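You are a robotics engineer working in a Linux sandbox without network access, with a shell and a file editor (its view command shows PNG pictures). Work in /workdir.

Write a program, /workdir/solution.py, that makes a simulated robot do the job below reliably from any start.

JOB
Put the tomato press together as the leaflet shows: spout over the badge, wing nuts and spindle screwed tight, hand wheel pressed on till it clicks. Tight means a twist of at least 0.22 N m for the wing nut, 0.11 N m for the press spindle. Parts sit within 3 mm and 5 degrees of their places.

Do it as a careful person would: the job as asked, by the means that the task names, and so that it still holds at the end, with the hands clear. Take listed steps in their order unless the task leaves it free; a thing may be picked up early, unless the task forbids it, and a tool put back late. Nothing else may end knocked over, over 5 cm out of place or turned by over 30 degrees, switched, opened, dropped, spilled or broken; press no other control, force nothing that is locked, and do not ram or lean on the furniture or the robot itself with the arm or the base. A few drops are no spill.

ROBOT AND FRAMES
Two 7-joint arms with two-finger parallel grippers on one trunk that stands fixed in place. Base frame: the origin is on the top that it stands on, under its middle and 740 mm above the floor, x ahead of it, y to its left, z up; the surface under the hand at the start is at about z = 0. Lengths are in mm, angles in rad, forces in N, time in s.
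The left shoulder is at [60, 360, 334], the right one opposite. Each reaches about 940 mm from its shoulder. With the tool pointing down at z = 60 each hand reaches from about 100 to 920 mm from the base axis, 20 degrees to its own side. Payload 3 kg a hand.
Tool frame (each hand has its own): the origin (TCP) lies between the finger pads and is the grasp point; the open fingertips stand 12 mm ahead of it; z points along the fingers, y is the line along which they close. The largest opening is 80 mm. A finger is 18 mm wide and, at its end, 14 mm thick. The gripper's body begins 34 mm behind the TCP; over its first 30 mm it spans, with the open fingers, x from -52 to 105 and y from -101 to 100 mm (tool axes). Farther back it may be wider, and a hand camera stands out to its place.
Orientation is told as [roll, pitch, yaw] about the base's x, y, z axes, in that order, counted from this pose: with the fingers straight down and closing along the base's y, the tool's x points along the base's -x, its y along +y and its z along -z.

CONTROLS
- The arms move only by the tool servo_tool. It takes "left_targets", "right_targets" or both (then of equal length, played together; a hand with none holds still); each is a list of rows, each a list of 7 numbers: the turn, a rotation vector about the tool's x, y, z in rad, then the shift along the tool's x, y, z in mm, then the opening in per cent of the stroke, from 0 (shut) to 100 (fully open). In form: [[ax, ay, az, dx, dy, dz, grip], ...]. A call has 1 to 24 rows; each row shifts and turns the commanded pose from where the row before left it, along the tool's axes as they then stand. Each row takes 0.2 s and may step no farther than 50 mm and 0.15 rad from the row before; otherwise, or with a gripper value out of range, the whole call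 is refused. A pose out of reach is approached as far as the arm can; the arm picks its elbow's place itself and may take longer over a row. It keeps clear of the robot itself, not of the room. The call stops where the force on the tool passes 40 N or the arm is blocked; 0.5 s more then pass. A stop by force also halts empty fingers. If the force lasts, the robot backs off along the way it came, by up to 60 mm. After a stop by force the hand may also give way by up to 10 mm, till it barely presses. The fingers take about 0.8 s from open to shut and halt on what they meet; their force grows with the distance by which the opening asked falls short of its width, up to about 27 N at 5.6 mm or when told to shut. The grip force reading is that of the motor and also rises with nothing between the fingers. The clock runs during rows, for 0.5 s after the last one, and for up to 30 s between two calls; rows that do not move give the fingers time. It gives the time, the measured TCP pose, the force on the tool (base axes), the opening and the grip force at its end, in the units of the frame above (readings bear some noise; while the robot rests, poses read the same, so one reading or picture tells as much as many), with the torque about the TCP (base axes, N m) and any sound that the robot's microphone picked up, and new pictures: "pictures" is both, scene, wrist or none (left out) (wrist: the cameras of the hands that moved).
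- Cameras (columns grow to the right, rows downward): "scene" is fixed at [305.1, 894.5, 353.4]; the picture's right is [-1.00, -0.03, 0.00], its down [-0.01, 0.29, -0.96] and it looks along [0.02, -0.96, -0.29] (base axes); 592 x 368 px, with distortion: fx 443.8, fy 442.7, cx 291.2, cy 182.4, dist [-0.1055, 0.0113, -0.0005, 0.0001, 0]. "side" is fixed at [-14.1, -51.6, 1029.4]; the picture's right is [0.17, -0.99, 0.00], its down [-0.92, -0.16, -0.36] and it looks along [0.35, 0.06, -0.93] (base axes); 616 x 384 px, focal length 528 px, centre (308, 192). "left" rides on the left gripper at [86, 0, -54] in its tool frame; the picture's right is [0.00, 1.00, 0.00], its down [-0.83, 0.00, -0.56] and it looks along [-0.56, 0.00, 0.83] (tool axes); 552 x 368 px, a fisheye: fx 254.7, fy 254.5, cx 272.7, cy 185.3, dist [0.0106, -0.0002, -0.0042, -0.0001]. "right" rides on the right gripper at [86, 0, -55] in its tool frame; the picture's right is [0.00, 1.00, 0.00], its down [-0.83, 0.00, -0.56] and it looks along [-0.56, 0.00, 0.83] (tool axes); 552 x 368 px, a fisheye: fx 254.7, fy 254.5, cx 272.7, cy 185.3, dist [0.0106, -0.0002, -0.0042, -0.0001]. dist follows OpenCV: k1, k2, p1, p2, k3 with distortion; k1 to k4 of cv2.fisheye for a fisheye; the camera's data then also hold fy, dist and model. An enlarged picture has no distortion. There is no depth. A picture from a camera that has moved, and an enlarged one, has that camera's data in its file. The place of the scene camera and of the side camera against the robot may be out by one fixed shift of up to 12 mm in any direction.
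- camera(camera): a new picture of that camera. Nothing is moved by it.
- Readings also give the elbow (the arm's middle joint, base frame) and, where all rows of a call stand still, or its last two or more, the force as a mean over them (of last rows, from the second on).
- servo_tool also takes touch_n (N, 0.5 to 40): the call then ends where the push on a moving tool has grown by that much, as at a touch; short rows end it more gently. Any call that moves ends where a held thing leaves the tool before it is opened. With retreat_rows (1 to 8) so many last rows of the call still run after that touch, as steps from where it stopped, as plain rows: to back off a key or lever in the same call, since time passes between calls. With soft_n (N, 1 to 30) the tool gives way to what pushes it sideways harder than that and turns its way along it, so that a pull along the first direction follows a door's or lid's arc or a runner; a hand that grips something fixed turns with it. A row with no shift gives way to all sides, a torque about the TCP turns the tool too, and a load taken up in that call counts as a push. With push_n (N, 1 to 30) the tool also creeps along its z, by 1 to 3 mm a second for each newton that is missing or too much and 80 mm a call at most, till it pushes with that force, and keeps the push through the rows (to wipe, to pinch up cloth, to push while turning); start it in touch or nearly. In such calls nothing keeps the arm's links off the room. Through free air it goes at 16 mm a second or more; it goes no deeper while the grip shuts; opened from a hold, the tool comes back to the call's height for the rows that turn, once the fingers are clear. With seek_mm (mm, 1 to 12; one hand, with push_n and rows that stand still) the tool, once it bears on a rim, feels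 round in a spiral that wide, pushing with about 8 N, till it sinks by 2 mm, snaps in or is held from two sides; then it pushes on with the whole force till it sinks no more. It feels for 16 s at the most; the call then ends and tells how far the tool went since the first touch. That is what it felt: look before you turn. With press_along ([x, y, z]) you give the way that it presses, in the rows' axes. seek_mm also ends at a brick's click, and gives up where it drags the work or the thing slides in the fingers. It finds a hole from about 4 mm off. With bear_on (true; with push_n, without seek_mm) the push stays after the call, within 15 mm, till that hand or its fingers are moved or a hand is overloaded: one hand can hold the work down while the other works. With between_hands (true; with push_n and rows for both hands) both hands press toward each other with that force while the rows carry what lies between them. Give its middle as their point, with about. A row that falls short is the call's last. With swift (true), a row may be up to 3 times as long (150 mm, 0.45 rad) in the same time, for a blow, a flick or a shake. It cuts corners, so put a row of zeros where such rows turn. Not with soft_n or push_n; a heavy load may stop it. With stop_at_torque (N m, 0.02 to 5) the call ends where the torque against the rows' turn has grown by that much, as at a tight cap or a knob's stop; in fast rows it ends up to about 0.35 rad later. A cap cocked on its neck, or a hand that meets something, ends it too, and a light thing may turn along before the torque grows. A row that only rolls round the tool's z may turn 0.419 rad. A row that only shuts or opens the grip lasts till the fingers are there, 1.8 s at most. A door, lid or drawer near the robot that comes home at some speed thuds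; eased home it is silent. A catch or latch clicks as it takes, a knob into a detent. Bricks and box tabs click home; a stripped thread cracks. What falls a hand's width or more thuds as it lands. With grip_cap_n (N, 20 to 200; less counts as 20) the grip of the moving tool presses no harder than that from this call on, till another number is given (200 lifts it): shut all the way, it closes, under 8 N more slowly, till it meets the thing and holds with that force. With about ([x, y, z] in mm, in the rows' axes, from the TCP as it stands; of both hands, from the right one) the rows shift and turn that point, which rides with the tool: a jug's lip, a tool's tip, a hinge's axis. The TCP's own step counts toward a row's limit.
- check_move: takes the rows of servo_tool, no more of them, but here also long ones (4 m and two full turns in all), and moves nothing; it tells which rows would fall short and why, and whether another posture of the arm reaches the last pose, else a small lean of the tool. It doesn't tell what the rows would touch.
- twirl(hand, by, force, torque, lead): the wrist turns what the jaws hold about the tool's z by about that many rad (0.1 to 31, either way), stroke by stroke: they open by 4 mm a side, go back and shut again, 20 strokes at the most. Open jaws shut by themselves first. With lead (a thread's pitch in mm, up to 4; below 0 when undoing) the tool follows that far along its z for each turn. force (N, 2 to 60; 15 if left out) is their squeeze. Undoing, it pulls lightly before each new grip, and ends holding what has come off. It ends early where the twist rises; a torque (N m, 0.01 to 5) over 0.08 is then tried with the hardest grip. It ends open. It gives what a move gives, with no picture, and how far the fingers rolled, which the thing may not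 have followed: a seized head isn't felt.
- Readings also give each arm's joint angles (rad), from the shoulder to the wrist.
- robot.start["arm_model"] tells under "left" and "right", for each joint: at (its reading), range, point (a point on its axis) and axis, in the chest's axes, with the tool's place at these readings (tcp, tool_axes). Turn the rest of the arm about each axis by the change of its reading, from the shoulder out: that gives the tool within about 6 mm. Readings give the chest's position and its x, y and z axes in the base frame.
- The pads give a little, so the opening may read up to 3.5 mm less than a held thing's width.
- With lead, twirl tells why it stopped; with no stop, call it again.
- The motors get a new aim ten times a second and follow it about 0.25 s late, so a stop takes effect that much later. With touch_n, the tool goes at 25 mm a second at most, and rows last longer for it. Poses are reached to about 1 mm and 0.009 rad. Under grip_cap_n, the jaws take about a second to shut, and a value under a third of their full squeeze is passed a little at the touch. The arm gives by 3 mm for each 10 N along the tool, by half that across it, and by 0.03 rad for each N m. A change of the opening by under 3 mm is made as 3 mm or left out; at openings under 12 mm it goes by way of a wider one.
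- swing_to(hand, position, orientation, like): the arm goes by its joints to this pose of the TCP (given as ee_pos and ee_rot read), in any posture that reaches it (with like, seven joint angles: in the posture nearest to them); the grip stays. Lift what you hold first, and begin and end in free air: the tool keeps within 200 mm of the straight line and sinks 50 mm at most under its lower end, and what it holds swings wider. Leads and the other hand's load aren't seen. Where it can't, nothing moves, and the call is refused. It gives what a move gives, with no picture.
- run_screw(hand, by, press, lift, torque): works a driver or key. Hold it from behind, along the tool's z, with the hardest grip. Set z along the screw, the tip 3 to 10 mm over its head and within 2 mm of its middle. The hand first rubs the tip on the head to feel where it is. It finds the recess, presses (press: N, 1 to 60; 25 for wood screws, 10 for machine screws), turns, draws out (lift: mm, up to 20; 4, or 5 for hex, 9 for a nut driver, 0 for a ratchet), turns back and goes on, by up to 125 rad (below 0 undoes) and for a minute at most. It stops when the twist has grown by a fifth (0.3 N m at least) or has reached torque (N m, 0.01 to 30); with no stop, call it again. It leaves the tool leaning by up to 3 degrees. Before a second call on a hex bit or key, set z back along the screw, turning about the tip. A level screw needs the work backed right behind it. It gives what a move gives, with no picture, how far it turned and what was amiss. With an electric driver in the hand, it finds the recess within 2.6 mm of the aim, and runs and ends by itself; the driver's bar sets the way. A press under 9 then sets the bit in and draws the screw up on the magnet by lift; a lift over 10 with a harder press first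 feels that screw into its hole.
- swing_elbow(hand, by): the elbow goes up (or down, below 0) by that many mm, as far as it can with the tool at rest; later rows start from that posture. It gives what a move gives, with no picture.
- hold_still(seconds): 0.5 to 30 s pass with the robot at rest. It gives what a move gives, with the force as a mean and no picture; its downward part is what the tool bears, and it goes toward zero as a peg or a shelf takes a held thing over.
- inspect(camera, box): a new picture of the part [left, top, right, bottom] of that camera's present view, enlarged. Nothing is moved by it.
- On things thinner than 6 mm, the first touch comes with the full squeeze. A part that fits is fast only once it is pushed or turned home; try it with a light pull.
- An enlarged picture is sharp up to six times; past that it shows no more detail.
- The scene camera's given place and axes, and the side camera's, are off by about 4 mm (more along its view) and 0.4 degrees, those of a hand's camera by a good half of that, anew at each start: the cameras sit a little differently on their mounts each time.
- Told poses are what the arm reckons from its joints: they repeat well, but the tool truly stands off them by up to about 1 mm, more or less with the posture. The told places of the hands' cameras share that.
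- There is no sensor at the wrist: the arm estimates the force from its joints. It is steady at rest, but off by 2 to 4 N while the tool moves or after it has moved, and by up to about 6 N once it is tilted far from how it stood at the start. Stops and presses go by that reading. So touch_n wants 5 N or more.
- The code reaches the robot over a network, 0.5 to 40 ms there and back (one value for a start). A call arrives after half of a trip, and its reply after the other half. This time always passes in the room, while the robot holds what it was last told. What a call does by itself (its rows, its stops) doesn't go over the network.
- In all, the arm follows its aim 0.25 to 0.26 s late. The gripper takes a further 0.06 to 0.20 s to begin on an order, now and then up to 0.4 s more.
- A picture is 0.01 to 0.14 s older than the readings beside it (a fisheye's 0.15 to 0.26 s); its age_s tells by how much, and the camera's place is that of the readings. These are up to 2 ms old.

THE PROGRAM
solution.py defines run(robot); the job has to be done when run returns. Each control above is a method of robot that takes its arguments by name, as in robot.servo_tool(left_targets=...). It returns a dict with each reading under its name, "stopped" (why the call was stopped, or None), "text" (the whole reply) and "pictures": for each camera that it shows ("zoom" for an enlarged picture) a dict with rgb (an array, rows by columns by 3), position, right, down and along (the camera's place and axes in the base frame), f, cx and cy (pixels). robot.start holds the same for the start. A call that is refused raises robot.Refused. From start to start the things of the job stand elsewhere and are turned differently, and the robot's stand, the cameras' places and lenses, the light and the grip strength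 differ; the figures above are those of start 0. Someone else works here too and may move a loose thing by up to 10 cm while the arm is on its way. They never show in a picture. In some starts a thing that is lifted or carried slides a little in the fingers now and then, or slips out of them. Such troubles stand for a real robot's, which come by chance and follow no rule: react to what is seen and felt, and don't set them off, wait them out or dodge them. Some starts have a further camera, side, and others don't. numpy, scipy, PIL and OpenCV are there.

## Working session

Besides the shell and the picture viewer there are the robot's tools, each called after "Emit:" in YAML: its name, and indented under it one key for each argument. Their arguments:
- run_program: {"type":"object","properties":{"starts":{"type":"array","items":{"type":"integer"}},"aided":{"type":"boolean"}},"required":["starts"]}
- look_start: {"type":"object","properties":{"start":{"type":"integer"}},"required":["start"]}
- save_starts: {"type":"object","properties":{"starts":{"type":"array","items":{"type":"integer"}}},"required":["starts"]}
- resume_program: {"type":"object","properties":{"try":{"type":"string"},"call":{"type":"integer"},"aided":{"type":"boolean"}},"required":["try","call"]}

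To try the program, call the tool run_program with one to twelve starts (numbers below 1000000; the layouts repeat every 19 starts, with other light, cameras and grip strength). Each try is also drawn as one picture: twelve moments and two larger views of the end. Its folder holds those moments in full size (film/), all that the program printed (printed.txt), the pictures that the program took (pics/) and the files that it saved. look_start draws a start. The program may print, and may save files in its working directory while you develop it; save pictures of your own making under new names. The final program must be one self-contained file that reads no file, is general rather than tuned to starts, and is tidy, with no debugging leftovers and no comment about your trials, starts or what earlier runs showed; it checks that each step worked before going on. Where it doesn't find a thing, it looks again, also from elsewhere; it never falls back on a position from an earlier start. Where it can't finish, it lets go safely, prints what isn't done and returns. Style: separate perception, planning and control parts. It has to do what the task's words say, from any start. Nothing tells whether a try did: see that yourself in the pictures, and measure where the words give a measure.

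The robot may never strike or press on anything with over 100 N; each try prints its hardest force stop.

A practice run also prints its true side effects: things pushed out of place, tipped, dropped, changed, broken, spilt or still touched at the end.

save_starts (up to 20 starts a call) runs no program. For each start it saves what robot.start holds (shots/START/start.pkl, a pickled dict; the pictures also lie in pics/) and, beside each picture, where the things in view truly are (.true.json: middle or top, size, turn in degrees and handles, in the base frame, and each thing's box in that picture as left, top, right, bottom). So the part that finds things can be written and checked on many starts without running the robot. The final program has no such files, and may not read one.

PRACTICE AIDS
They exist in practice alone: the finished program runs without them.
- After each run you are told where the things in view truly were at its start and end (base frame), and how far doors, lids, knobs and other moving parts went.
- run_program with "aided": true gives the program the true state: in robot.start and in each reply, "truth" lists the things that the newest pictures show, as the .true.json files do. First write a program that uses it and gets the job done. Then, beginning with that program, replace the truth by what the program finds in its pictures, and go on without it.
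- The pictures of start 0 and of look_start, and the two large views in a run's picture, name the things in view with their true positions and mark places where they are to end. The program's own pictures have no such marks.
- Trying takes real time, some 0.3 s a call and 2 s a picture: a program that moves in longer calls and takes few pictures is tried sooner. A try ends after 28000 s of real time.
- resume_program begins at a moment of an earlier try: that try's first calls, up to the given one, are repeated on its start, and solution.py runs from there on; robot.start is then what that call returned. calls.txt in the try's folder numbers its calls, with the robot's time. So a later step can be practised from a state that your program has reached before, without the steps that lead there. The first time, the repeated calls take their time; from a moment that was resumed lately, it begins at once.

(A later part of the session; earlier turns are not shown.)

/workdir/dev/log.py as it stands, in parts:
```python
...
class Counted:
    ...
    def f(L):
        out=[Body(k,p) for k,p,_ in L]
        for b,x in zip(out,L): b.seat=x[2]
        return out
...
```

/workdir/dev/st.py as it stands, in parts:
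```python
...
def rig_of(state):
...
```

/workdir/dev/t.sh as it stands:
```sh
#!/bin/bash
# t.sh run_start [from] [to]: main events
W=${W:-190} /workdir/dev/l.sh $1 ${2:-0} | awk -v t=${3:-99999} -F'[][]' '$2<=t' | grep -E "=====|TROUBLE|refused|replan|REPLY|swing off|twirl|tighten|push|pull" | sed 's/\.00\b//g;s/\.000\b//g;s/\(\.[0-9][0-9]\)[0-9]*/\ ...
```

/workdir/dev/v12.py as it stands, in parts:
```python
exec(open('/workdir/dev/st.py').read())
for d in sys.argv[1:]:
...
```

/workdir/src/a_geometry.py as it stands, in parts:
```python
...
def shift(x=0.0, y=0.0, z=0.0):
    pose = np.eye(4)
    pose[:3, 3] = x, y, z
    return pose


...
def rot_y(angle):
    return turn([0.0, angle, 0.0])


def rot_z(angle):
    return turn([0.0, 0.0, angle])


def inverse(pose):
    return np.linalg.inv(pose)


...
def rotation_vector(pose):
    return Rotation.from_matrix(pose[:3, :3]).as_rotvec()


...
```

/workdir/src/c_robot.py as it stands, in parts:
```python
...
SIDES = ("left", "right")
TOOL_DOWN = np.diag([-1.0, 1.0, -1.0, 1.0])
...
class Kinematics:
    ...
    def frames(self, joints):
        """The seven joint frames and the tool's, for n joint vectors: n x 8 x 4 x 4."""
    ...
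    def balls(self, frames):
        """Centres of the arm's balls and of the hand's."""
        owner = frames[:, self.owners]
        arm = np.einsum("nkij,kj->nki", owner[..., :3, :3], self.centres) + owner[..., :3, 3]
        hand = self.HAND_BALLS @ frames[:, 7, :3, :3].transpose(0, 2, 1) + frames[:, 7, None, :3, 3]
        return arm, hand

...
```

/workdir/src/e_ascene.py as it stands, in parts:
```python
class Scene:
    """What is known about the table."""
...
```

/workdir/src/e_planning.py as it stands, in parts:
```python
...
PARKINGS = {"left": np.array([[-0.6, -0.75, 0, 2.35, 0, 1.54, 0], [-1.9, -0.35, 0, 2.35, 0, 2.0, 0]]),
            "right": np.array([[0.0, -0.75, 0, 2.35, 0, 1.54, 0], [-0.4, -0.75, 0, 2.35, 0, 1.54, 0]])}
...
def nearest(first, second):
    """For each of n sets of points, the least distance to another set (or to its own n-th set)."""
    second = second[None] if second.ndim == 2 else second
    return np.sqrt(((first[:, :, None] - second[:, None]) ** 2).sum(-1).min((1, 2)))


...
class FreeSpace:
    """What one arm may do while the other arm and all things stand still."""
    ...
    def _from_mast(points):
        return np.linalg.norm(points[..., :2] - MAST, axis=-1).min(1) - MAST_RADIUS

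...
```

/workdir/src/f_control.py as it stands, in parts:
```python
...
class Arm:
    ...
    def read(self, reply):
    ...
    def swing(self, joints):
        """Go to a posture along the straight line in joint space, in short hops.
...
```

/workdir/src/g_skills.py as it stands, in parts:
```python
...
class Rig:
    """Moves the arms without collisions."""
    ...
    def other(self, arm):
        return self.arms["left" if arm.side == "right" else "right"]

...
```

```bash
cd /workdir && cat src/e_bsearch.py
```

```text
# ======================================================================================
# Perception II: finding things on the table
# ======================================================================================

class Look(NamedTuple):
    """How a kind of thing appears: its colour, and how it may lie (tilts about its x axis, in degrees)."""

    tint: str
    tilts: tuple = (0,)
    round: bool = True
    mark: Shape = None      # a small piece of it that tells how it is turned
    turns: int = 1          # in how many ways it looks the same apart from that


LOOKS = {
    "leaflet": Look("grey", round=False),
    "drying board": Look("grey", round=False),
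    "peg board": Look("grey", round=False, mark=Shape(SPINDLE_TUBE), turns=2),
    "base": Look("red", round=False, mark=Shape(BADGE), turns=2),
    "crossbar": Look("red", (0, 13, 26, 90), round=False),
    "basin": Look("grey", mark=Shape(SPOUT), turns=120),
    "drum": Look("grey", (0, 90)),
    "plate": Look("red", (0, 122)),
    "disc": Look("grey"),
    "wheel": Look("grey", (0, 22, 43, 180)),
    "sleeve": Look("grey", (0, 90)),
    "washer": Look("grey"),
    "spindle": Look("grey", (90, 78)),
    "button": Look("brass", (0, 30, 90, 180)),
    "nut": Look("brass", (0, 85, 125, 180), round=False),
}
SURE, PLAUSIBLE = 0.56, 0.36    # likenesses
TABLE_AREA = np.array([[90.0, -620.0], [680.0, 660.0]])


def grid_over(area, step):
    axes = [np.arange(low, high, step) for low, high in zip(*area)]
    return np.stack(np.meshgrid(*axes, [0.0], indexing="ij"), -1).reshape(-1, 3)


def wood_chroma(views):
    """The colour of the table top, which fills most of these pictures."""
    ground = grid_over([(100, -480), (520, 560)], 10.0)
    chroma = np.concatenate([look_up(view.chroma, view.project(ground[view.shows(ground)])) for view in views])
    return np.median(chroma[chroma[:, 0] > np.percentile(chroma[:, 0], 45)], axis=0)


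def facing_points(shape, pose, view, others):
    """Points of the shape's surface that the view shows, apart from those on its outline."""
    points = apply(pose, shape.surface(round(float(min(shape.reach / 7, 3 * np.ptp([shape.low, shape.high], axis=0).min())), 1)))
    points = points[view.shows(points)]
    points = points[hidden_by(shape, pose, points + 30 * unit(points - view.eye), view.eye)]
    for blocker in [*view.blockers, *others]:
        points = points[~hidden_by(*blocker, points, view.eye)]
    return points


def tint_share(tint, shape, pose, views, others=()):
    values = [view.tint(tint, facing_points(shape, pose, view, others)) for view in views]
    return np.concatenate(values + [[0.0]]).mean()


def badge_contrast(pose, views):
    """How much the base's side differs, at both ends of where the badge would be, from the side beyond them."""
    lines = [(-69.0, 15.0), (-71.0, 15.0), (-70.0, 12.0), (-70.0, 8.0), (-67.5, 15.0)]
    points = apply(pose, [[[[(end * (start + x), y, z) for x in range(0, 12, 2)] for start in (22, 40)]
                           for end in (-1, 1)] for y, z in lines])
    contrasts = [0.0, 0.0]
    for view in views:
        if view.shows(points).all():
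            colours = np.log(look_up(view.rgb, view.project(points)).mean(3) + 8)
            steps = colours[:, :, 0] - colours[:, :, 1]
            contrasts.append(math.sqrt(max((steps[:, 0] * steps[:, 1]).sum(1).max(), 0)))
    return np.mean(sorted(contrasts)[-2:])


def turned_by_mark(body, views, others, farthest):
    """The body's pose, turned about its axis so that its mark (spout, badge or tube) is where it shows."""
    look = LOOKS[body.kind]

    def merit(pose):
        if body.kind == "base":
            return badge_contrast(pose, views)
        blockers = [(body.shape, pose), *others]
        return (confirmed_edges(look.mark, pose, views, blockers, 2.0 if look.turns == 2 else 1.0) - 0.3).sum()

    angles = sorted(wrap(circle_of(look.turns)), key=abs)
    return max((body.pose @ rot_z(a) for a in angles if abs(a) <= farthest), key=merit)


def lying_poses(kind, tilt):
    """The poses in which a thing lies on the ground with this tilt, its middle over the origin."""
    shape = SHAPES[kind]
    pose = rot_x(math.radians(tilt)) @ shift(*-shape.middle)
    pose = moved(pose, -apply(pose, shape.surface(6.0))[:, 2].min() * UP)
    return [pose] if LOOKS[kind].round and tilt % 180 == 0 else [rot_z(yaw) @ pose for yaw in circle_of(32)]


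def likely_places(kind, views, places):
    """Those of the places around which the pictures have the colour of this kind of thing."""
    size = np.sort(SHAPES[kind].high - SHAPES[kind].low)
    around = [(0, 0, 0)] + [(math.cos(a), math.sin(a), 0) for a in circle_of(6)]
    points = places[:, None] + (0.3 if size[1] > 80 else 0.2) * size[1] * np.array(around) + min(size[0] / 2, 12) * UP
    total, count = np.zeros(len(places)), np.zeros(len(places))
    for view in views:
        shown = view.shows(points[:, 0], 8)
        total[shown] += view.tint(LOOKS[kind].tint, points[shown]).mean(1)
        count[shown] += 1
    return places[(count > 1) & (total > (0.3 if size[1] < 80 else 0.45) * count)]


@functools.lru_cache(maxsize=None)
def outline_from(kind, direction, distance):
    """A few points, and their tangents, of the edges that are seen from a place in the thing's frame."""
    shape = SHAPES[kind]
    eye = shape.middle + distance * unit(direction)
    points, tangents = shape.edges(eye, shape.reach / 6)
    seen = np.flatnonzero(~hidden_by(shape, np.eye(4), points, eye))
    seen = seen[::len(seen) // 90 + 1]
    return points[seen], tangents[seen]


def outline_scores(kind, pose, places, view, maps, scale):
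    """How well a thing's edges, shifted to each place, meet those of the picture: (sums, counts)."""
    middle = places.mean(0)
    sight = apply(inverse(pose), view.eye - middle) - SHAPES[kind].middle
    points, tangents = outline_from(kind, tuple(np.round(4 * unit(sight))), 450.0)
    points, tangents = apply(pose, points), tangents @ pose[:3, :3].T
    direction = view.project(middle + points + 0.2 * tangents) - view.project(middle + points)
    layers = np.round(np.arctan2(direction[:, 1], direction[:, 0]) / (math.pi / 8)).astype(np.int32) % 8
    offsets, points = ((p @ view.pose[:3, :3]).T.astype(np.float32) for p in (places - view.eye, points))
    x, y, z = offsets[:, :, None] + points[:, None]
    zoom = np.float32(view.focal * scale) / np.maximum(z, 1)
    columns, rows = ((v * zoom + np.float32(c * scale + 0.5)).astype(np.int32) for v, c in zip((x, y), view.centre))
    inside = (columns > 0) & (rows > 0) & (columns < maps.shape[2]) & (rows < maps.shape[1])
    values = maps.take((layers * maps.shape[1] + rows) * maps.shape[2] + columns, mode="clip")
    return (values * inside).sum(1), inside.sum(1) + 0.15 * len(layers)


def peaks_of(scores, places, apart):
    first = np.argmax(scores)
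    far = np.flatnonzero(np.linalg.norm(places - places[first], axis=1) > apart)
    return [first, far[np.argmax(scores[far])]] if len(far) else [first]


class Match(NamedTuple):
    body: Body
    likeness: float     # 0 to 1: the share of its edges and colour that the pictures confirm
    merit: float        # for comparing it with other readings of the same pictures


class Search:
    """Looks for one kind of thing in a set of pictures."""

    def __init__(self, kind, views, scene, area=TABLE_AREA, carried=(), without=()):
        """carried: bodies that stand on the thing; without: bodies of the scene to leave out of account."""
        self.kind, self.shape, self.views, self.scene, self.area = kind, SHAPES[kind], views, scene, area
        self.tolerance = float(np.clip(self.shape.reach / 11, 1.5, 12.0))
        self.known = scene.bodies(without)
        self.blockers, self.maps = scene.blockers(without), {}
        self.carried = [(body.shape, body.seat) for body in carried]
        self.least_colour = 0.2

    def tiles(self):
        """The places that are worth trying, in groups that are seen from much the same direction."""
        places = grid_over(self.area, 1.4 * self.tolerance)
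        if self.kind in GRASPS:
            places = self.scene.resting_places(places)
        for body in self.scene.others:
            places = places[~body.covers(places)]
        places = likely_places(self.kind, self.views, places)
        cells = places // max(120.0, 2 * self.shape.reach)
        tiles = np.unique(cells, axis=0, return_inverse=True)[1].ravel()
        return [places[tiles == k] for k in np.unique(tiles)]

    def rough_poses(self, tilt, count, near=()):
        """The likeliest poses with this tilt, anywhere or near the given points."""
        found = []
        for tile in self.tiles:
            if len(near):
                tile = tile[np.linalg.norm(tile[:, None, :2] - np.array(near)[:, :2], axis=-1).min(1) < 25]
            seeing = [view for view in self.views if view.shows(tile).sum() > 0.05 * len(tile)]
            for view in set(seeing) - set(self.maps):
                self.maps[view] = view.edge_maps(self.tolerance / view.pixel_size(tile[0]))
            for pose in lying_poses(self.kind, tilt) if seeing else ():
                sums, counts = sum(np.array(outline_scores(self.kind, pose, tile, v, *self.maps[v])) for v in seeing)
                found += [(sums[k] / counts[k], moved(pose, tile[k])) for k in peaks_of(sums / counts, tile, self.shape.reach)]
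        kept = []
        for _, pose in sorted(found, key=lambda item: -item[0]):
            rivals = [p for p in kept if np.linalg.norm(apply(p - pose, self.shape.middle)) < self.shape.reach]
            if len(kept) < count and len(rivals) < 2 and all(np.abs(p - pose)[:3, :3].max() > 0.6 for p in rivals):
                kept.append(pose)
        return kept

    def surroundings(self, pose):
        middle = apply(pose, self.shape.middle)
        return ([view for view in self.views if view.shows(middle, -0.6 * self.shape.reach / view.pixel_size(middle))],
                [b for b in self.blockers if np.linalg.norm(apply(b[1], b[0].middle) - middle) < 250]
                + [(shape, pose @ seat) for shape, seat in self.carried])

    def refined(self, pose, widest=None, level=None):
        """The best match near this pose. A thing that starts out level stays so."""
        views, others = self.surroundings(pose)
        level = abs(pose[2, 2]) > 0.99999 if level is None else level
        doubt = (1e-4, 1e-4, 0.3, 20, 20, 1.5) if level else (0.25, 0.25, 0.3, 6, 6, 3)
        spreads = [s for s in (8.0, 4.0, 2.0) if s < (widest or 1.4 * self.tolerance)] + [1.0, 0.5]
        body = Body(self.kind, fit_pose(self.shape, pose, views, spreads, doubt, others))
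        edges = confirmed_edges(self.shape, body.pose, views, others)
        colour = min(1.0, self.least_colour + tint_share(LOOKS[self.kind].tint, self.shape, body.pose, views, others) / 0.8)
        likeness = colour * edges.sum() / (len(edges) + 8)
        points = body.surface(6.0)
        clearance = abs((points[:, 2] - self.scene.ground(points)).min())
        merit = likeness + 0.1 * math.log(1 + len(edges) / max(len(views), 1)) + 0.04 * level
        return Match(body, likeness, merit - (0 if level else 0.025 * np.clip(clearance - 1.5, 0, 4)))

    def polished(self, match, turn_doubt=math.pi):
        """The match, or a better one right beside it."""
        body = match.body
        if LOOKS[self.kind].mark:
            match = self.refined(turned_by_mark(body, *self.surroundings(body.pose), turn_doubt), 1.5)
        starts = [moved(match.body.pose, 3 * np.array([math.cos(a), math.sin(a), 0])) for a in circle_of(4)]
        if self.kind == "nut":
            starts += [match.body.pose @ rot_z(roll) for roll in (-NUT_ROLL, NUT_ROLL)]
        matches = [match] + [self.refined(pose, 1.5) for pose in starts]
        if self.kind in GRASPS:
            matches.append(self.refined(match.body.pose, 2.5, level=False))
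        return max(matches, key=lambda m: m.merit)

    def distinct(self, matches):
        kept = []
        for match in sorted(matches, key=lambda m: -m.merit):
            if not any(overlap(match.body, other) for other in self.known + [m.body for m in kept]):
                kept.append(match)
        return kept

    def best(self, count, hints=()):
        """Up to so many bodies. If the hints are borne out, no other pose is tried."""
        matches = [self.refined(pose) for pose in hints]
        if sum(m.likeness > SURE for m in self.distinct(matches)) >= count:
            return [m.body for m in self.distinct(matches)[:count]]
        for tilt in LOOKS[self.kind].tilts:
            sure = [m.body.middle for m in self.distinct(matches) if m.likeness > SURE]
            poses = self.rough_poses(tilt, 2 * count + 1) if len(sure) < count else self.rough_poses(tilt, 2 * count, sure)
            matches += [self.refined(pose) for pose in poses]
        matches = self.distinct(matches)
        matches[:count] = [self.polished(m) for m in matches[:count]]
        note(self.kind, [(round(m.likeness, 2), m.body.middle.round(), round(math.degrees(tilt_of(m.body.pose)))) for m in matches[:count + 1]])
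        return [m.body for m in matches[:count] if m.likeness > PLAUSIBLE]

    def mark_shows(self, match):
        mark, pose = LOOKS[self.kind].mark, match.body.pose
        return not mark or edge_support(mark, pose, self.views, [(self.shape, pose), *self.blockers], 0.7) > 0.5

    def close_up(self, pose):
        """The best match in close views of a thing that should lie at this pose. Colour counts for
        little here, as polished parts mirror what is around them."""
        self.least_colour = 0.7
        match = self.polished(max((self.refined(pose, widest) for widest in (1.5, 5.0)), key=lambda m: m.merit), 0.25)
        if match.likeness < 0.7 or not self.mark_shows(match):
            poses = [pose for tilt in LOOKS[self.kind].tilts for pose in self.rough_poses(tilt, 3)]
            match = self.polished(max([match] + [self.refined(pose) for pose in poses], key=lambda m: m.merit))
        return match if self.mark_shows(match) else match._replace(likeness=0.0)


def overlap(body, other):
    """Whether two bodies claim the same place."""
    apart = np.linalg.norm(body.middle - other.middle)
    if "board" in body.kind:
        return other.shape.reach > 160 and other.covers(body.surface(12.0)).mean() > 0.1
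    if body.kind == other.kind:
        return apart < 0.8 * np.sort(body.shape.high - body.shape.low)[1]
    return "board" not in other.kind and apart < body.shape.reach + other.shape.reach and \
        other.shape.contains(apply(inverse(other.pose), body.surface(6.0)), 1.0).mean() > 0.15


def table_edge(views, axis, distances, span):
    """Where the wood ends along a base axis: that of the distances at which it gives way to grey."""
    steps = []
    for view in views:
        points = np.zeros((len(distances), len(span), 3))
        points[..., axis], points[..., 1 - axis] = distances[:, None], span
        grey = np.where(view.shows(points), look_up(view.chroma, view.project(points))[..., 0], np.nan)
        steps.append(grey[:-6] - grey[6:])
    steps = np.concatenate(steps, 1)
    seen = np.isfinite(steps).sum(1)
    drop = np.clip(np.nan_to_num(steps), -0.2, 0.2).sum(1) / (seen + 20)
    note("edge", axis, distances[3 + np.argmax(drop)], drop.max())
    return distances[3 + np.argmax(drop)] if drop.max() > 0.03 else None


def usual_poses(kind, scene):
    """Where parts of this kind are kept when they are on their pegs."""
    pegs = {"sleeve": (SLEEVE_PEGS, BOARD_TOP), "washer": (WASHER_PEGS, WASHER_PEG_TOP)}
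    frames, height = pegs.get(kind, ((), 0))
    return [moved(peg, height * UP) for peg in scene.pegs(frames)]


def read_walls(scene, views):
    front = table_edge(views, 0, np.arange(620, 1000, 2.0), np.arange(-500, 600, 10.0))
    side = table_edge(views, 1, np.arange(-470, -900, -2.0), np.arange(100, 680, 10.0))
    scene.walls = (front - 3 if front else scene.walls[0], side + 3 if side else scene.walls[1])


def read_table(scene, views, wide_views, held=None):
    """Bring the scene up to date from pictures of the whole table. Returns whether they show the press."""
    before, scene.loose = [body for body in scene.loose if body is not held], []
    present = [body.kind for body in scene.built + [held] if body]
    if not scene.others:
        scene.others = Search("leaflet", views + wide_views, scene).best(1)
    boards, scene.boards = scene.boards, []
    for kind in ("drying board", "peg board"):
        known = [board for board in boards if board.kind == kind]
        scene.boards += Search(kind, views, scene).best(1, [board.pose for board in known]) or known
    press, scene.built = scene.built, []
    found = Search("base", views, scene, carried=press[1:]).best(1, [base.pose for base in press[:1]])
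    if press:
        for base in found:
            base.pose = base.pose @ rot_z(math.pi * (base.pose[:2, 0] @ press[0].pose[:2, 0] < 0))
    else:
        found = [base for base in found if badge_contrast(base.pose, views) > 0.6]
    for body in scene.boards + found:
        body.pose = moved(body.pose, -body.pose[2, 3] * UP)
    scene.built = press or found
    if found:
        scene.shift_press(found[0].pose @ inverse(scene.built[0].pose))
    for kind in LOOKS:
        count = sum(fit.kind == kind for fit in LEAFLET_STEPS) - present.count(kind)
        if kind in GRASPS and count:
            hints = [body.pose for body in before if body.kind == kind] + usual_poses(kind, scene)
            scene.loose += Search(kind, views, scene).best(count, hints)
    for body in scene.loose:
        scene.set_down(body)
    scene.loose += [held] if held else []
    return bool(found)
```

```bash
cd /workdir && ls runs | tail -30 | tr '\n' ' '; echo; grep -h "refused" runs/03[0-9]*/printed.txt | wc -l; for r in runs/03[0-9]*; do n=$(grep -c "refused" $r/printed.txt); [ $n -gt 0 ] && echo $r $n; done; grep -i -h "refus" runs/039_start53/calls.txt | head -5 | cut -c1-400; cat dev/l.sh; sed -n 1,60p build.py
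```

```text
020_start35 020_start36 021_start23 022_start23 023_start23 024_start23 025_start23 026_start23 027_start23 028_start23 029_start23 030_start23 031_start23 032_start23 033_start23 034_start23 035_start23 036_start23 037_start38 037_start39 037_start41 037_start43 038_start46 038_start48 038_start55 038_start57 039_start50 039_start53 039_start65 039_start76 
0
#!/bin/bash
# l.sh run [from call] : compact log
cat /workdir/runs/$1*/log.txt | sed 's/np.float64//g;s/array//g;s/  */ /g;s/\[ /[/g;s/stopped in row \([0-9]*\) ([a-z]* hand): the force on the tool changed /touch\1/' | awk -v f=${2:-0} -F'[][]' '$2>=f' | grep -vE "^\[[0-9]+\] (survey|edge|leaflet|drying board|peg board|mount) " | cut -c1-${W:-170}
"""build.py [final | extra files]: concatenates src/*.py into solution.py; 'final' strips the dev lines"""
import sys,glob,re
src=''.join(open(f).read() for f in sorted(glob.glob('src/*.py')))
if sys.argv[1:]==['final']:
    src=''.join(l for l in src.splitlines(True) if not re.match(r'\s*(note|show)\(',l) and '# DEV' not in l)
else:
    src+=''.join(open(f).read() for f in ['dev/log.py']+sys.argv[1:])
compile(src,'solution.py','exec');open('solution.py','w').write(src)
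```

```bash
cd /workdir && cat dev/log.py | head -90; for r in runs/0[23][0-9]*; do n=$(grep -c "refused" $r/log.txt 2>/dev/null); [ "$n" -gt 0 ] 2>/dev/null && echo $r $n; done; ls runs/039_start53 | head -30 | tr '\n' ' '; grep -i "refus" runs/039_start53/*.txt | cut -c1-300 | head -8
```

```text
import pickle as _pk, time as _tm, os as _os
np.set_printoptions(suppress=True,linewidth=220,precision=2,floatmode='fixed')
_L=dict(f=None,n=0,calls=0,t=0,robot=None)
def note(*a):
    if _L['f'] is None: _L['f']=open('log.txt','w')
    print('[%d]'%_L['calls'],*[('%.3f'%x if isinstance(x,float) else x) for x in a],file=_L['f'],flush=True)
def show(views,items,others=()):
    names={id(v):k for k,v in SHAPES.items()};names[id(FINGER)]='finger';nm=lambda L:[(names[id(s)],p) for s,p in L]
    _pk.dump(([(int(v.rgb.sum()),v.pose,v.focal,v.centre,nm(v.blockers),v.wood) for v in views],nm(items),nm(others)),open('d%03d_%d_%s.pkl'%(_L['n']+1,_L['calls'],names[id(items[0][0])]),'wb'))
    for v in views:
        im=v.rgb[:,:,::-1].astype(np.float32);g=200/max(np.percentile(im,97),1)
        im=np.clip(255*(im*g/255)**0.75,0,255).astype(np.uint8).copy()
        for sh,pose in items:
            p,t=visible_edges(sh,pose,v,others)
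            for u in v.project(apply(pose,p)): cv2.circle(im,(int(round(u[0]*16)),int(round(u[1]*16))),14,(0,255,0),-1,cv2.LINE_AA,4)
        _L['n']+=1;cv2.imwrite('s%03d_%d.jpg'%(_L['n'],_L['calls']),im)
class Counted:
    def __init__(s,r,first=0): s.r=r;s.start=r.start;s.Refused=r.Refused;_L['calls']=first;s.last=r.start
    def fill(s):
        s.start=dict(s.start);s.start['pictures']={k:s.r.camera(camera=k)['pictures'][k] for k in SIDES};_L['calls']+=2;return s
    def __getattr__(s,k):
        f=getattr(s.r,k)
        def g(**kw):
            _L['calls']+=1
            r=f(**kw)
            if 'left_ee_pos' in r: s.last=r
            st=[l for l in r.get('text','').split('\n') if l.startswith('stops so far') or 'sound' in l.lower() or 'heard' in l.lower()]
            if st and st!=_L.get('st'): note('  REPLY',st)
            if st: _L['st']=st
            for t in r.get('truth',[]):
                key=(t['name'],*t['centre'],t['yaw'] if t['name'].split()[-1] in('base','basin','nut','crossbar','spindle') else 0,t.get('tilt'))
                if key not in _L.setdefault('seen',set()):
                    if _L['calls']>60: note('    TRUTH',*key)
                    _L['seen'].add(key)
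            if _L.get('g') is None: _L['g']=open('moves.txt','w')
            side=kw.get('hand') or kw.get('camera') or ('left' if 'left_targets' in kw else 'right' if 'right_targets' in kw else None)
            if side in SIDES and k!='inspect' and side+'_ee_pos' in r: print(_L['calls'],k[:5],side[0],len(kw.get(side+'_targets',())),*[np.array(r[side+'_'+x]) for x in ('ee_pos','ee_rot','joint angles','ft_force')],r[side+'_finger_gap'],{a:b for a,b in kw.items() if a[-2:] in('_n','mm') or a=='stop_at_torque'} or '',(r['stopped'] or '')[:70],[l for l in r['text'].split('\n') if 'sound' in l.lower() or 'heard' in l.lower()] or '',file=_L['g'],flush=True)
            return r
        return g
def tell(robot,kinds=None):
    r=robot.camera(camera='side')
    for t in r.get('truth',[]):
        if kinds is None or any(k in t['name'] for k in kinds): note('  TRUTH',t['name'],t['centre'],t['yaw'],t['tilt'],t.get('foot_top_z'))
def save_state(tag,rig,extra=None):
    sc=rig.scene;f=lambda L:[(b.kind,b.pose,b.seat) for b in L]
    _pk.dump(dict(calls=_L['calls'],loose=f(sc.loose),built=f(sc.built),boards=f(sc.boards),others=f(sc.others),walls=sc.walls,extra=extra,
        arms={s:dict(mount_error=a.mount_error,wood=a.wood,opening=a.opening,grip=a.grip,first_grip=a.first_grip,load_width=a.load_width,load=sc.loose.index(a.load) if a.load else None) for s,a in rig.arms.items()}),open('state_%04d_%s.pkl'%(_L['calls'],tag),'wb'))
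def load_state(rig,S):
    sc=rig.scene
    def f(L):
        out=[Body(k,p) for k,p,_ in L]
        for b,x in zip(out,L): b.seat=x[2]
        return out
    sc.loose,sc.built,sc.boards,sc.others,sc.walls=f(S['loose']),f(S['built']),f(S['boards']),f(S['others']),S['walls']
    b=sc.built[0]
    if np.abs(b.pose[:3,:3]@b.pose[:3,:3].T-np.eye(3)).max()>1e-5:
        b.pose=shift(*b.pose[:3,3])@rot_z(yaw_of(b.pose))
        for x,f in zip(sc.built[1:],LEAFLET_STEPS):
            if f.kind=='nut': x.seat=shift(*f.seat)@rot_z(yaw_of(x.seat))
            x.seat=shift(*x.seat[:3,3])@rot_z(yaw_of(x.seat));x.pose=b.pose@x.seat
    for s,a in rig.arms.items():
        for k,v in S['arms'][s].items(): setattr(a,k,v)
        a.load=None if a.load is None else sc.loose[a.load]
runs/033_start23 1
runs/037_start38 9
runs/037_start39 1
runs/039_start50 19
runs/039_start53 25
calls.txt d001_68_basin.pkl d003_76_basin.pkl d004_89_base.pkl d006_91_basin.pkl d007_115_basin.pkl d009_128_disc.pkl d011_135_disc.pkl d012_140_disc.pkl d013_161_disc.pkl d015_168_disc.pkl d016_185_basin.pkl d018_187_disc.pkl d019_205_disc.pkl d021_223_drum.pkl d023_231_drum.pkl d024_242_disc.pkl d026_244_drum.pkl d027_270_drum.pkl d029_280_plate.pkl d031_287_plate.pkl d032_298_drum.pkl d034_300_plate.pkl d035_319_plate.pkl film film.png log.txt moves.txt pics printed.txt runs/039_start53/log.txt:[327] refused left [ 0.56  0.53  0.45  1.83 -0.34  0.93 -0.22] [ 0.88  0.88  0.48  1.65 -0.36  0.51 -0.51]
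runs/039_start53/log.txt:[329] refused left [ 0.73  0.70  0.46  1.74 -0.35  0.72 -0.36] [ 0.88  0.88  0.48  1.65 -0.36  0.51 -0.51]
runs/039_start53/log.txt:[369] refused left [ 0.43  0.53  0.53  1.81 -0.48  0.80 -0.32] [ 0.76  0.97  0.64  1.61 -0.61  0.57 -0.37]
runs/039_start53/log.txt:[371] refused left [ 0.60  0.74  0.57  1.71 -0.54  0.68 -0.35] [ 0.76  0.97  0.64  1.61 -0.61  0.57 -0.37]
runs/039_start53/log.txt:[410] refused left [ 0.38  0.54  0.60  1.92 -0.72  0.78 -2.47] [ 0.69  1.01  0.73  1.61 -0.83  0.59 -3.18]
runs/039_start53/log.txt:[412] refused left [ 0.53  0.78  0.67  1.77 -0.79  0.69 -2.81] [ 0.69  1.01  0.73  1.61 -0.83  0.59 -3.18]
runs/039_start53/log.txt:[451] refused left [ 0.31  0.65  0.71  1.87 -0.88  0.91 -2.46] [ 0.53  1.19  0.97  1.58 -1.11  0.76 -3.17]
runs/039_start53/log.txt:[453] refused left [ 0.43  0.91  0.83  1.73 -0.98  0.82 -2.82] [ 0.53  1.19  0.97  1.58 -1.11  0.76 -3.17]
```

```bash
cd /workdir && sed -n 322,334p runs/039_start53/calls.txt | cut -c1-260; grep -h "refused" runs/039_start50/log.txt runs/037_start3*/log.txt runs/033*/log.txt runs/039_start53/log.txt | sed 's/  */ /g' | awk '{k=$3; $1="";$2="";print}' | sed 's/.*\] \[/[/' | sort | uniq -c | head -50; cat dev/st.py
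```

```text
322 463.6 s swing_to
323 464.4 s servo_tool
324 466.8 s swing_to
325 469.3 s swing_to
326 470.9 s swing_to
327 471.9 s swing_to
328 473.3 s servo_tool
329 475.4 s servo_tool
330 477.6 s swing_to
331 479.3 s swing_to
332 480.3 s hold_still
333 480.3 s inspect
334 480.4 s inspect
      1 [ 0.07 -0.08 0.08 2.45 0.50 1.53 -2.70] it found no way there; nothing moved
      4 [ 0.13 0.29 0.47 2.85 2.34 -0.37 -2.89]
      4 [ 0.36 0.26 0.32 2.88 2.32 -0.33 -2.97]
      4 [ 0.37 0.26 0.32 2.88 2.31 -0.33 -2.97]
      3 [ 0.39 0.25 0.31 2.90 2.28 -0.32 -2.96]
      2 [ 0.46 1.29 1.09 1.56 -1.25 0.85 -3.17]
      2 [ 0.53 1.19 0.97 1.58 -1.11 0.76 -3.17]
      1 [ 0.64 0.77 0.68 2.00 -0.96 0.41 -2.73]
      2 [ 0.69 1.01 0.73 1.61 -0.83 0.59 -3.18]
      2 [ 0.76 0.97 0.64 1.61 -0.61 0.57 -0.37]
      2 [ 0.80 0.69 0.51 2.02 -0.74 0.32 -2.87]
      2 [ 0.88 0.88 0.48 1.65 -0.36 0.51 -0.51]
      2 [ 0.90 0.81 0.47 1.68 -0.49 0.77 0.81]
      2 [ 0.91 0.80 0.46 1.70 -0.48 0.76 -2.34]
      3 [ 0.92 0.65 0.40 2.04 -0.58 0.28 -2.93]
      3 [ 1.02 0.77 0.33 1.70 -0.30 0.70 -2.48]
      3 [ 1.03 0.62 0.29 2.06 -0.41 0.25 -3.05]
      2 [ 1.08 0.76 0.26 1.70 -0.27 0.72 0.67]
      2 [ 1.15 0.61 0.19 2.07 -0.17 0.23 -3.25]
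      4 [-0.61 -0.15 1.31 2.87 -1.80 -0.23 1.50]
      1 [-0.61 -0.21 1.16 2.86 -1.65 -0.22 1.26]
      2 [-0.62 -0.15 1.32 2.88 -1.79 -0.24 1.49]
      1 [-0.62 -0.16 1.32 2.88 -1.78 -0.24 1.48]
      1 [-1.04 0.01 1.86 2.38 -0.97 0.87 -1.00]
exec(open('/workdir/dev/vis.py').read());exec(open('/workdir/dev/log.py').read());exec(open('/workdir/dev/fake.py').read())
def note(*a): pass
def show(*a): pass
def rig_of(state):
    if state.startswith('found/'):
        n=int(state[6:]);B,walls=pickle.load(open(f'/workdir/dev/found{n}.pkl','rb'));sc=Scene();sc.walls=walls
        for k,p in B:
            b=Body(k,p);(sc.built if k=='base' else sc.others if k=='leaflet' else sc.boards if 'board' in k else sc.loose).append(b)
        for b in sc.boards+sc.built: b.pose[2,3]=0
        for b in sc.loose: sc.set_down(b)
        r=Fake(n%19);rig=Rig(r,sc)
        for s,a in rig.arms.items(): r.q[s]=parking_for(a.model,rig.scene).copy()
        for a in rig.arms.values(): a.read(r.rep())
        return r,rig
    f=glob.glob('/workdir/runs/'+state)[0];n=int(f.split('start')[1].split('/')[0])%19
    r=Fake(n);rig=Rig(r,Scene());load_state(rig,pickle.load(open(f,'rb')))
    for s,a in rig.arms.items(): r.q[s]=parking_for(a.model,rig.scene).copy()
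    for a in rig.arms.values(): a.read(r.rep())
    return r,rig
def put_arm(r,rig,side,q,gap=35):
    r.q[side]=np.array(q,float);r.gap[side]=gap;rig.arms[side].opening=gap;rig.arms[side].read(r.rep());return rig.arms[side]
def lean(g): return int(round(np.degrees(np.arccos(np.clip(-g.pose[2,2],-1,1)))))
import os,json
def survey_views(run,lo=19,hi=56):
    """the near survey views of a run between two call numbers"""
    d=glob.glob('/workdir/runs/'+run+'*')[0];S=pickle.load(open(sorted(glob.glob(d+'/state_*'))[0],'rb'))
    mv=[l.replace('[',' ').replace(']',' ').split() for l in open(d+'/moves.txt')];mv=[m for m in mv if m[2] in 'lr']
    Z=sorted(glob.glob(d+'/pics/*_zoom.json'),key=lambda f:int(os.path.basename(f).split('_')[0]));views=[]
    for f in Z:
        c=json.load(open(f));n=int(os.path.basename(f).split('_')[0])
        if not lo+3<=n<=hi*1.35: continue
        pose=camera_pose(c);best=None
        for m in mv:
            if lo<=int(m[0])<=hi and m[1]=='swing':
                v=[float(x) for x in m[4:10]];T=pose_from_reading(v[:3],v[3:]);e=np.linalg.norm((T@CAMERA_MOUNT)[:3,3]-pose[:3,3])
                if e<6: best=(m[2],T)
        if best is None: continue
        a=S['arms']['left' if best[0]=='l' else 'right']
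        v=View(cv2.imread(f[:-4]+'png')[:,:,::-1].copy(),pose@a['mount_error'],c['f'],(c['cx']-.5,c['cy']-.5),[(FINGER,best[1]@fr) for fr in finger_frames(80)]);v.wood=a['wood'];v.name=n;views.append(v)
    return views
```

```bash
cd /workdir && cat > dev/q1.py <<'E'
exec(open('/workdir/dev/st.py').read())
import re
r,rig=rig_of('039_start53/state_0*_button*')
for s in SIDES: print(s,rig.arms[s].model.limits.T.round(2).tolist(), rig.arms[s].model.shoulder)
def feats(side,q,oq):
    m=rig.arms[side].model;o=rig.other(rig.arms[side]).model
    fr=m.frames(q);b,h=m.balls(fr);ob,oh=o.balls(o.frames(oq));O=np.concatenate([ob[0],oh[0]])
    ped=lambda P,c:np.maximum(np.linalg.norm(P[0,:,:2]-c[:2],axis=1)-76,P[0,:,2]-400).min()
    return dict(tcp=fr[0,7,:3,3].round(),z=fr[0,7,:3,2].round(2),arm_o=nearest(b[:,2:],O)[0]-124,hand_o=nearest(h,O)[0]-100,self=nearest(b[:,-6:],b[:,:3])[0]-124,hself=nearest(h,b[:,:10])[0]-100,
      pedO=ped(b[:,9:],o.shoulder),hpedO=ped(h,o.shoulder),pedS=ped(b[:,9:],m.shoulder),hpedS=ped(h,m.shoulder),mast=FreeSpace._from_mast(b)[0]-62,elb=fr[0,3,2,3],low=b[0,4:,2].min())
seen=set()
for run in ('039_start53','039_start50','037_start38','037_start39'):
    for l in open(f'runs/{run}/log.txt'):
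        if 'refused' in l:
            side=l.split()[2];v=[np.array(x.split(),float) for x in re.findall(r'\[([^\]]*)\]',l)[1:3]];k=(side,*v[1][:6].round(1))
            if k in seen: continue
            seen.add(k);f=feats(side,v[1],PARKINGS['left' if side=='right' else 'right'][0])
            print(run[-2:],l.split()[0],side[0],v[1],' '.join(f'{k}={v if np.ndim(v) else round(v)}' for k,v in f.items()).replace('.00',''))
E
python3 dev/q1.py | sed 's/  */ /g'
```

```text
left [[-2.86, -1.73, -2.86, 0.1, -2.86, -0.58, -3.65], [2.86, 1.73, 2.86, 3.04, 2.86, 3.12, 2.08]] [ 60.00 360.00 334.20]
right [[-2.86, -1.73, -2.86, 0.1, -2.86, -0.58, -3.65], [2.86, 1.73, 2.86, 3.04, 2.86, 3.12, 2.08]] [ 60.00 -360.00 334.20]
53 [327] l [ 0.88 0.88 0.48 1.65 -0.36 0.51 -0.51] tcp=[ 231 -337 66] z=[-0.10 -0.24 -0.97] arm_o=41 hand_o=96 self=320 hself=281 pedO=114 hpedO=54 pedS=349 hpedS=565 mast=143 elb=479 low=211
53 [369] l [ 0.76 0.97 0.64 1.61 -0.61 0.57 -0.37] tcp=[ 226 -342 62] z=[-0.11 -0.24 -0.97] arm_o=52 hand_o=97 self=317 hself=287 pedO=113 hpedO=48 pedS=356 hpedS=568 mast=174 elb=458 low=206
53 [410] l [ 0.69 1.01 0.73 1.61 -0.83 0.59 -3.18] tcp=[ 228 -344 66] z=[-0.06 -0.26 -0.96] arm_o=63 hand_o=89 self=311 hself=296 pedO=108 hpedO=36 pedS=358 hpedS=590 mast=192 elb=450 low=211
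53 [451] l [ 0.53 1.19 0.97 1.58 -1.11 0.76 -3.17] tcp=[ 226 -339 58] z=[-0.08 -0.24 -0.97] arm_o=70 hand_o=97 self=309 hself=298 pedO=111 hpedO=42 pedS=365 hpedS=582 mast=209 elb=408 low=203
53 [493] l [ 0.46 1.29 1.09 1.56 -1.25 0.85 -3.17] tcp=[ 235 -341 62] z=[-0.08 -0.25 -0.97] arm_o=77 hand_o=99 self=310 hself=297 pedO=119 hpedO=51 pedS=368 hpedS=583 mast=219 elb=385 low=207
53 [532] r [ 0.13 0.29 0.47 2.85 2.34 -0.37 -2.89] tcp=[ 229 -342 60] z=[-0.11 -0.24 -0.97] arm_o=414 hand_o=518 self=87 hself=105 pedO=529 hpedO=579 pedS=118 hpedS=52 mast=219 elb=616 low=205
53 [575] r [ 0.36 0.26 0.32 2.88 2.32 -0.33 -2.97] tcp=[ 229 -339 61] z=[-0.06 -0.25 -0.97] arm_o=388 hand_o=524 self=90 hself=108 pedO=516 hpedO=585 pedS=112 hpedS=41 mast=218 elb=619 low=206
53 [618] r [ 0.39 0.25 0.31 2.90 2.28 -0.32 -2.96] tcp=[ 229 -341 61] z=[-0.05 -0.26 -0.97] arm_o=384 hand_o=529 self=89 hself=107 pedO=514 hpedO=589 pedS=109 hpedS=37 mast=218 elb=621 low=206
50 [301] l [ 1.03 0.62 0.29 2.06 -0.41 0.25 -3.05] tcp=[ 191 -257 70] z=[ 0.01 -0.26 -0.97] arm_o=43 hand_o=77 self=256 hself=286 pedO=116 hpedO=55 pedS=297 hpedS=517 mast=105 elb=545 low=215
50 [343] l [ 0.92 0.65 0.40 2.04 -0.58 0.28 -2.93] tcp=[ 186 -260 71] z=[ 0.01 -0.26 -0.97] arm_o=39 hand_o=73 self=253 hself=286 pedO=111 hpedO=51 pedS=301 hpedS=518 mast=113 elb=540 low=216
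50 [385] l [ 1.15 0.61 0.19 2.07 -0.17 0.23 -3.25] tcp=[ 190 -256 65] z=[-0 -0.25 -0.97] arm_o=45 hand_o=81 self=264 hself=285 pedO=116 hpedO=57 pedS=296 hpedS=515 mast=90 elb=547 low=210
50 [425] l [ 0.80 0.69 0.51 2.02 -0.74 0.32 -2.87] tcp=[ 190 -261 71] z=[ 0 -0.27 -0.96] arm_o=43 hand_o=76 self=251 hself=287 pedO=114 hpedO=55 pedS=305 hpedS=516 mast=126 elb=532 low=216
50 [466] l [ 0.64 0.77 0.68 2.00 -0.96 0.41 -2.73] tcp=[ 186 -258 69] z=[-0.01 -0.26 -0.97] arm_o=42 hand_o=77 self=248 hself=284 pedO=114 hpedO=56 pedS=312 hpedS=514 mast=137 elb=516 low=214
50 [854] r [-0.61 -0.15 1.31 2.87 -1.80 -0.23 1.50] tcp=[221 -96 114] z=[ 0.14 0.22 -0.97] arm_o=331 hand_o=310 self=8 hself=126 pedO=434 hpedO=368 pedS=104 hpedS=133 mast=167 elb=650 low=259
50 [902] r [-0.61 -0.21 1.16 2.86 -1.65 -0.22 1.26] tcp=[ 291 -112 131] z=[ 0.27 0.20 -0.94] arm_o=349 hand_o=328 self=13 hself=139 pedO=462 hpedO=396 pedS=102 hpedS=161 mast=161 elb=650 low=272
38 [688] l [ 1.02 0.77 0.33 1.70 -0.30 0.70 -2.48] tcp=[ 226 -295 68] z=[-0.03 -0.03 -1] arm_o=20 hand_o=94 self=315 hself=274 pedO=105 hpedO=40 pedS=336 hpedS=567 mast=110 elb=507 low=218
38 [734] l [ 1.08 0.76 0.26 1.70 -0.27 0.72 0.67] tcp=[ 230 -289 64] z=[-0 0 -1] arm_o=19 hand_o=100 self=317 hself=273 pedO=103 hpedO=44 pedS=336 hpedS=522 mast=99 elb=508 low=214
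38 [776] l [ 0.90 0.81 0.47 1.68 -0.49 0.77 0.81] tcp=[ 231 -291 67] z=[-0 -0 -1] arm_o=29 hand_o=99 self=312 hself=266 pedO=108 hpedO=45 pedS=340 hpedS=525 mast=135 elb=499 low=217
39 [208] l [-1.04 0.01 1.86 2.38 -0.97 0.87 -1.00] tcp=[465 48 245] z=[ 0.55 0.33 -0.77] arm_o=173 hand_o=227 self=157 hself=256 pedO=361 hpedO=417 pedS=184 hpedS=342 mast=203 elb=650 low=361
```

```bash
cd /workdir && cat runs/0[123][0-9]*/moves.txt | grep " swing " | tr -d '[]' | awk '{print int($7/20)*20}' | sort -n | uniq -c | head -12; cat runs/0[123][0-9]*/moves.txt | grep " swing " | tr -d '[]' | awk '$7<150{print $1,$3,$5,$6,$7,"|",$11,$12,$13,$14,$15,$16,$17}' | head -30;  dev/t.sh 039_start53 320 345; sed -n '/^32[5-9] /p;/^33[0-2] /p' runs/039_start53/moves.txt | cut -c1-200
```

```text
      3 40
     55 60
     16 80
     27 100
     30 120
     32 140
     20 160
    170 180
    470 200
     80 220
    168 240
     62 260
150 l 399.40 403.90 115.70 | 0.59 0.01 -0.85 2.70 0.56 0.80 -2.20
151 l 355.40 389.30 59.00 | 1.01 0.22 -1.07 2.82 0.90 0.63 -1.64
152 l 344.90 424.30 73.00 | 1.56 0.48 -1.41 2.92 1.30 0.49 -1.13
682 r 264.80 -210.70 130.00 | 0.33 0.01 0.39 2.67 -0.15 1.22 -1.38
683 r 170.60 -241.80 68.10 | 0.67 0.03 0.47 2.99 -0.54 0.89 0.16
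707 r 166.60 -227.60 62.60 | 0.67 0.04 0.43 2.98 -0.43 0.83 -0.06
194 l 346.40 346.30 117.30 | 0.31 -0.04 -0.41 2.75 0.33 0.95 -2.76
195 l 352.20 433.00 67.40 | 0.81 0.18 -1.07 2.80 0.82 0.67 -2.00
196 l 344.30 403.90 57.00 | 1.20 0.27 -1.21 2.87 1.00 0.53 -1.71
197 l 350.70 384.60 75.00 | 1.70 0.41 -1.43 2.93 1.24 0.43 -1.44
211 l 458.20 395.30 113.60 | 1.27 0.15 -1.33 2.73 1.77 0.51 -1.48
212 l 456.40 322.20 124.00 | 1.07 -0.01 -0.95 2.74 1.46 0.36 -0.99
214 l 425.90 130.10 148.50 | 0.19 -0.01 0.37 2.67 0.53 0.42 -0.11
215 l 337.50 37.60 143.80 | -0.52 0.13 1.33 2.58 -0.08 0.62 0.26
745 r 201.40 197.80 125.90 | 0.92 0.42 0.41 2.12 -0.27 0.65 -1.64
756 r 201.10 195.40 66.10 | 0.98 0.54 0.32 2.12 -0.34 0.53 1.55
1021 l 341.00 -233.60 139.20 | 0.87 0.61 0.28 1.73 -0.12 0.88 0.10
1022 l 338.10 -327.50 76.10 | 1.00 0.95 0.26 1.31 -0.26 0.92 -0.01
1042 l 338.50 -327.20 76.80 | 1.01 0.94 0.24 1.31 -0.24 0.92 -0.02
687 l 334.30 -197.60 136.90 | 0.76 0.54 0.36 1.86 -0.11 0.87 -1.30
689 l 286.80 -249.50 103.10 | 0.88 0.66 0.36 1.78 -0.21 0.78 -1.88
691 l 258.60 -273.60 86.20 | 0.96 0.71 0.33 1.74 -0.24 0.74 -2.19
735 l 383.10 -194.70 117.00 | 0.83 0.60 0.24 1.80 -0.24 0.83 0.58
777 l 384.60 -187.50 138.90 | 0.68 0.58 0.42 1.81 -0.42 0.90 0.69
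939 l 402.80 -177.50 147.20 | 0.63 0.56 0.43 1.83 -0.43 0.87 -1.99
147 l 441.70 369.00 119.50 | 0.66 0.11 -0.80 2.59 0.66 0.85 -2.28
148 l 381.20 352.20 62.70 | 1.12 0.26 -1.05 2.76 0.93 0.64 -1.84
149 l 350.00 385.70 75.00 | 1.71 0.44 -1.44 2.93 1.26 0.46 -1.47
607 r 270.30 -95.20 73.80 | -0.57 0.34 1.22 2.82 -1.04 0.38 0.84
622 r 368.60 -166.60 122.10 | -0.19 -0.10 0.80 2.83 -0.52 0.41 1.12
[327] refused left [0.56 0.53 0.45 1.83 -0.34 0.93 -0.22] [0.88 0.88 0.48 1.65 -0.36 0.51 -0.51]
[329] refused left [0.73 0.70 0.46 1.74 -0.35 0.72 -0.36] [0.88 0.88 0.48 1.65 -0.36 0.51 -0.51]
[330] TROUBLE the left arm finds no way to where it is needed
325 swing l 0 [410.20  30.50 159.90] [-0.17  0.58 -1.07] [ 0.28  0.45  0.52  1.96 -0.19  1.41 -0.11] [0.20 0.70 0.10] 35.8   
326 swing l 0 [ 419.20 -157.90  163.80] [ 0.02  0.08 -1.41] [ 0.56  0.53  0.45  1.83 -0.34  0.93 -0.22] [ 0.00  0.00 -0.10] 35.8   
328 swing l 0 [ 336.00 -259.30  115.10] [-0.02 -0.09 -1.71] [ 0.73  0.70  0.46  1.74 -0.35  0.72 -0.36] [-0.40  0.10 -2.00] 35.8   
330 servo l 4 [ 238.00 -332.70   70.30] [ 0.00 -0.25 -1.96] [ 0.84  0.88  0.51  1.66 -0.42  0.53 -0.46] [ 1.20 -0.30 -1.60] 35.8   
331 servo l 1 [ 237.80 -333.70   70.10] [ 0.00 -0.25 -1.97] [ 0.84  0.88  0.52  1.65 -0.42  0.54 -0.47] [ 1.20 -0.50 -1.60] 79.8   
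332 swing l 0 [489.90 -74.30 198.20] [-0.09  0.17 -1.07] [ 0.44  0.46  0.39  1.79 -0.15  1.11 -0.18] [ 0.50  0.50 -1.00] 79.8   
```

```bash
cd /workdir && cat > dev/x_probe.py <<'E'

def run(robot):
    import pickle
    rig = Rig(robot, Scene())
    L, R = rig.arms['left'], rig.arms['right']
    out = []
    def probe(arm, axis, theta, z, yaw, lean=0.0):
        d = np.array([math.cos(theta), math.sin(theta), 0])
        T = lambda r: shift(*(np.r_[axis, z] + r * d)) @ rot_z(yaw) @ rot_y(lean) @ TOOL_DOWN
        way = [arm.pose, T(330)] + [T(r) for r in np.arange(260, 100, -7.0)][:23]
        rows = []
        for a, b in zip(way, way[1:]):
            c = inverse(a) @ b
            rows.append([*map(float, rotation_vector(c)), *map(float, c[:3, 3]), 45.0])
        try:
            rep = robot.check_move(**{arm.side + '_targets': rows})
            txt = rep['text']
        except robot.Refused as e:
            txt = 'REF ' + str(e)
        out.append((arm.side, axis, theta, z, yaw, lean, np.array(arm.joints), np.array(rig.other(arm).joints), txt))
        if len(out) < 4: print(txt, {k: v for k, v in rep.items() if k not in ('text', 'pictures')})
    R.swing(PARKINGS['right'][0])
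    for theta in np.radians((0, 40)):
        for z in (15, 70, 200):
            for yaw in np.radians(range(-180, 180, 45)):
                probe(L, (60, -360), theta, z, yaw)
    L.swing(PARKINGS['left'][0])
    R.swing(np.array([0.0, -0.1, 0, 2.3, 0, 0.95, -0.78]))
    for theta in np.radians((0, 40)):
        for z in (15, 70, 200):
            for yaw in np.radians(range(-180, 180, 45)):
                probe(R, (60, -360), theta, z, yaw)
    pickle.dump(out, open('probe.pkl', 'wb'))
E
python3 build.py dev/x_probe.py
```

```text
(no output)
```

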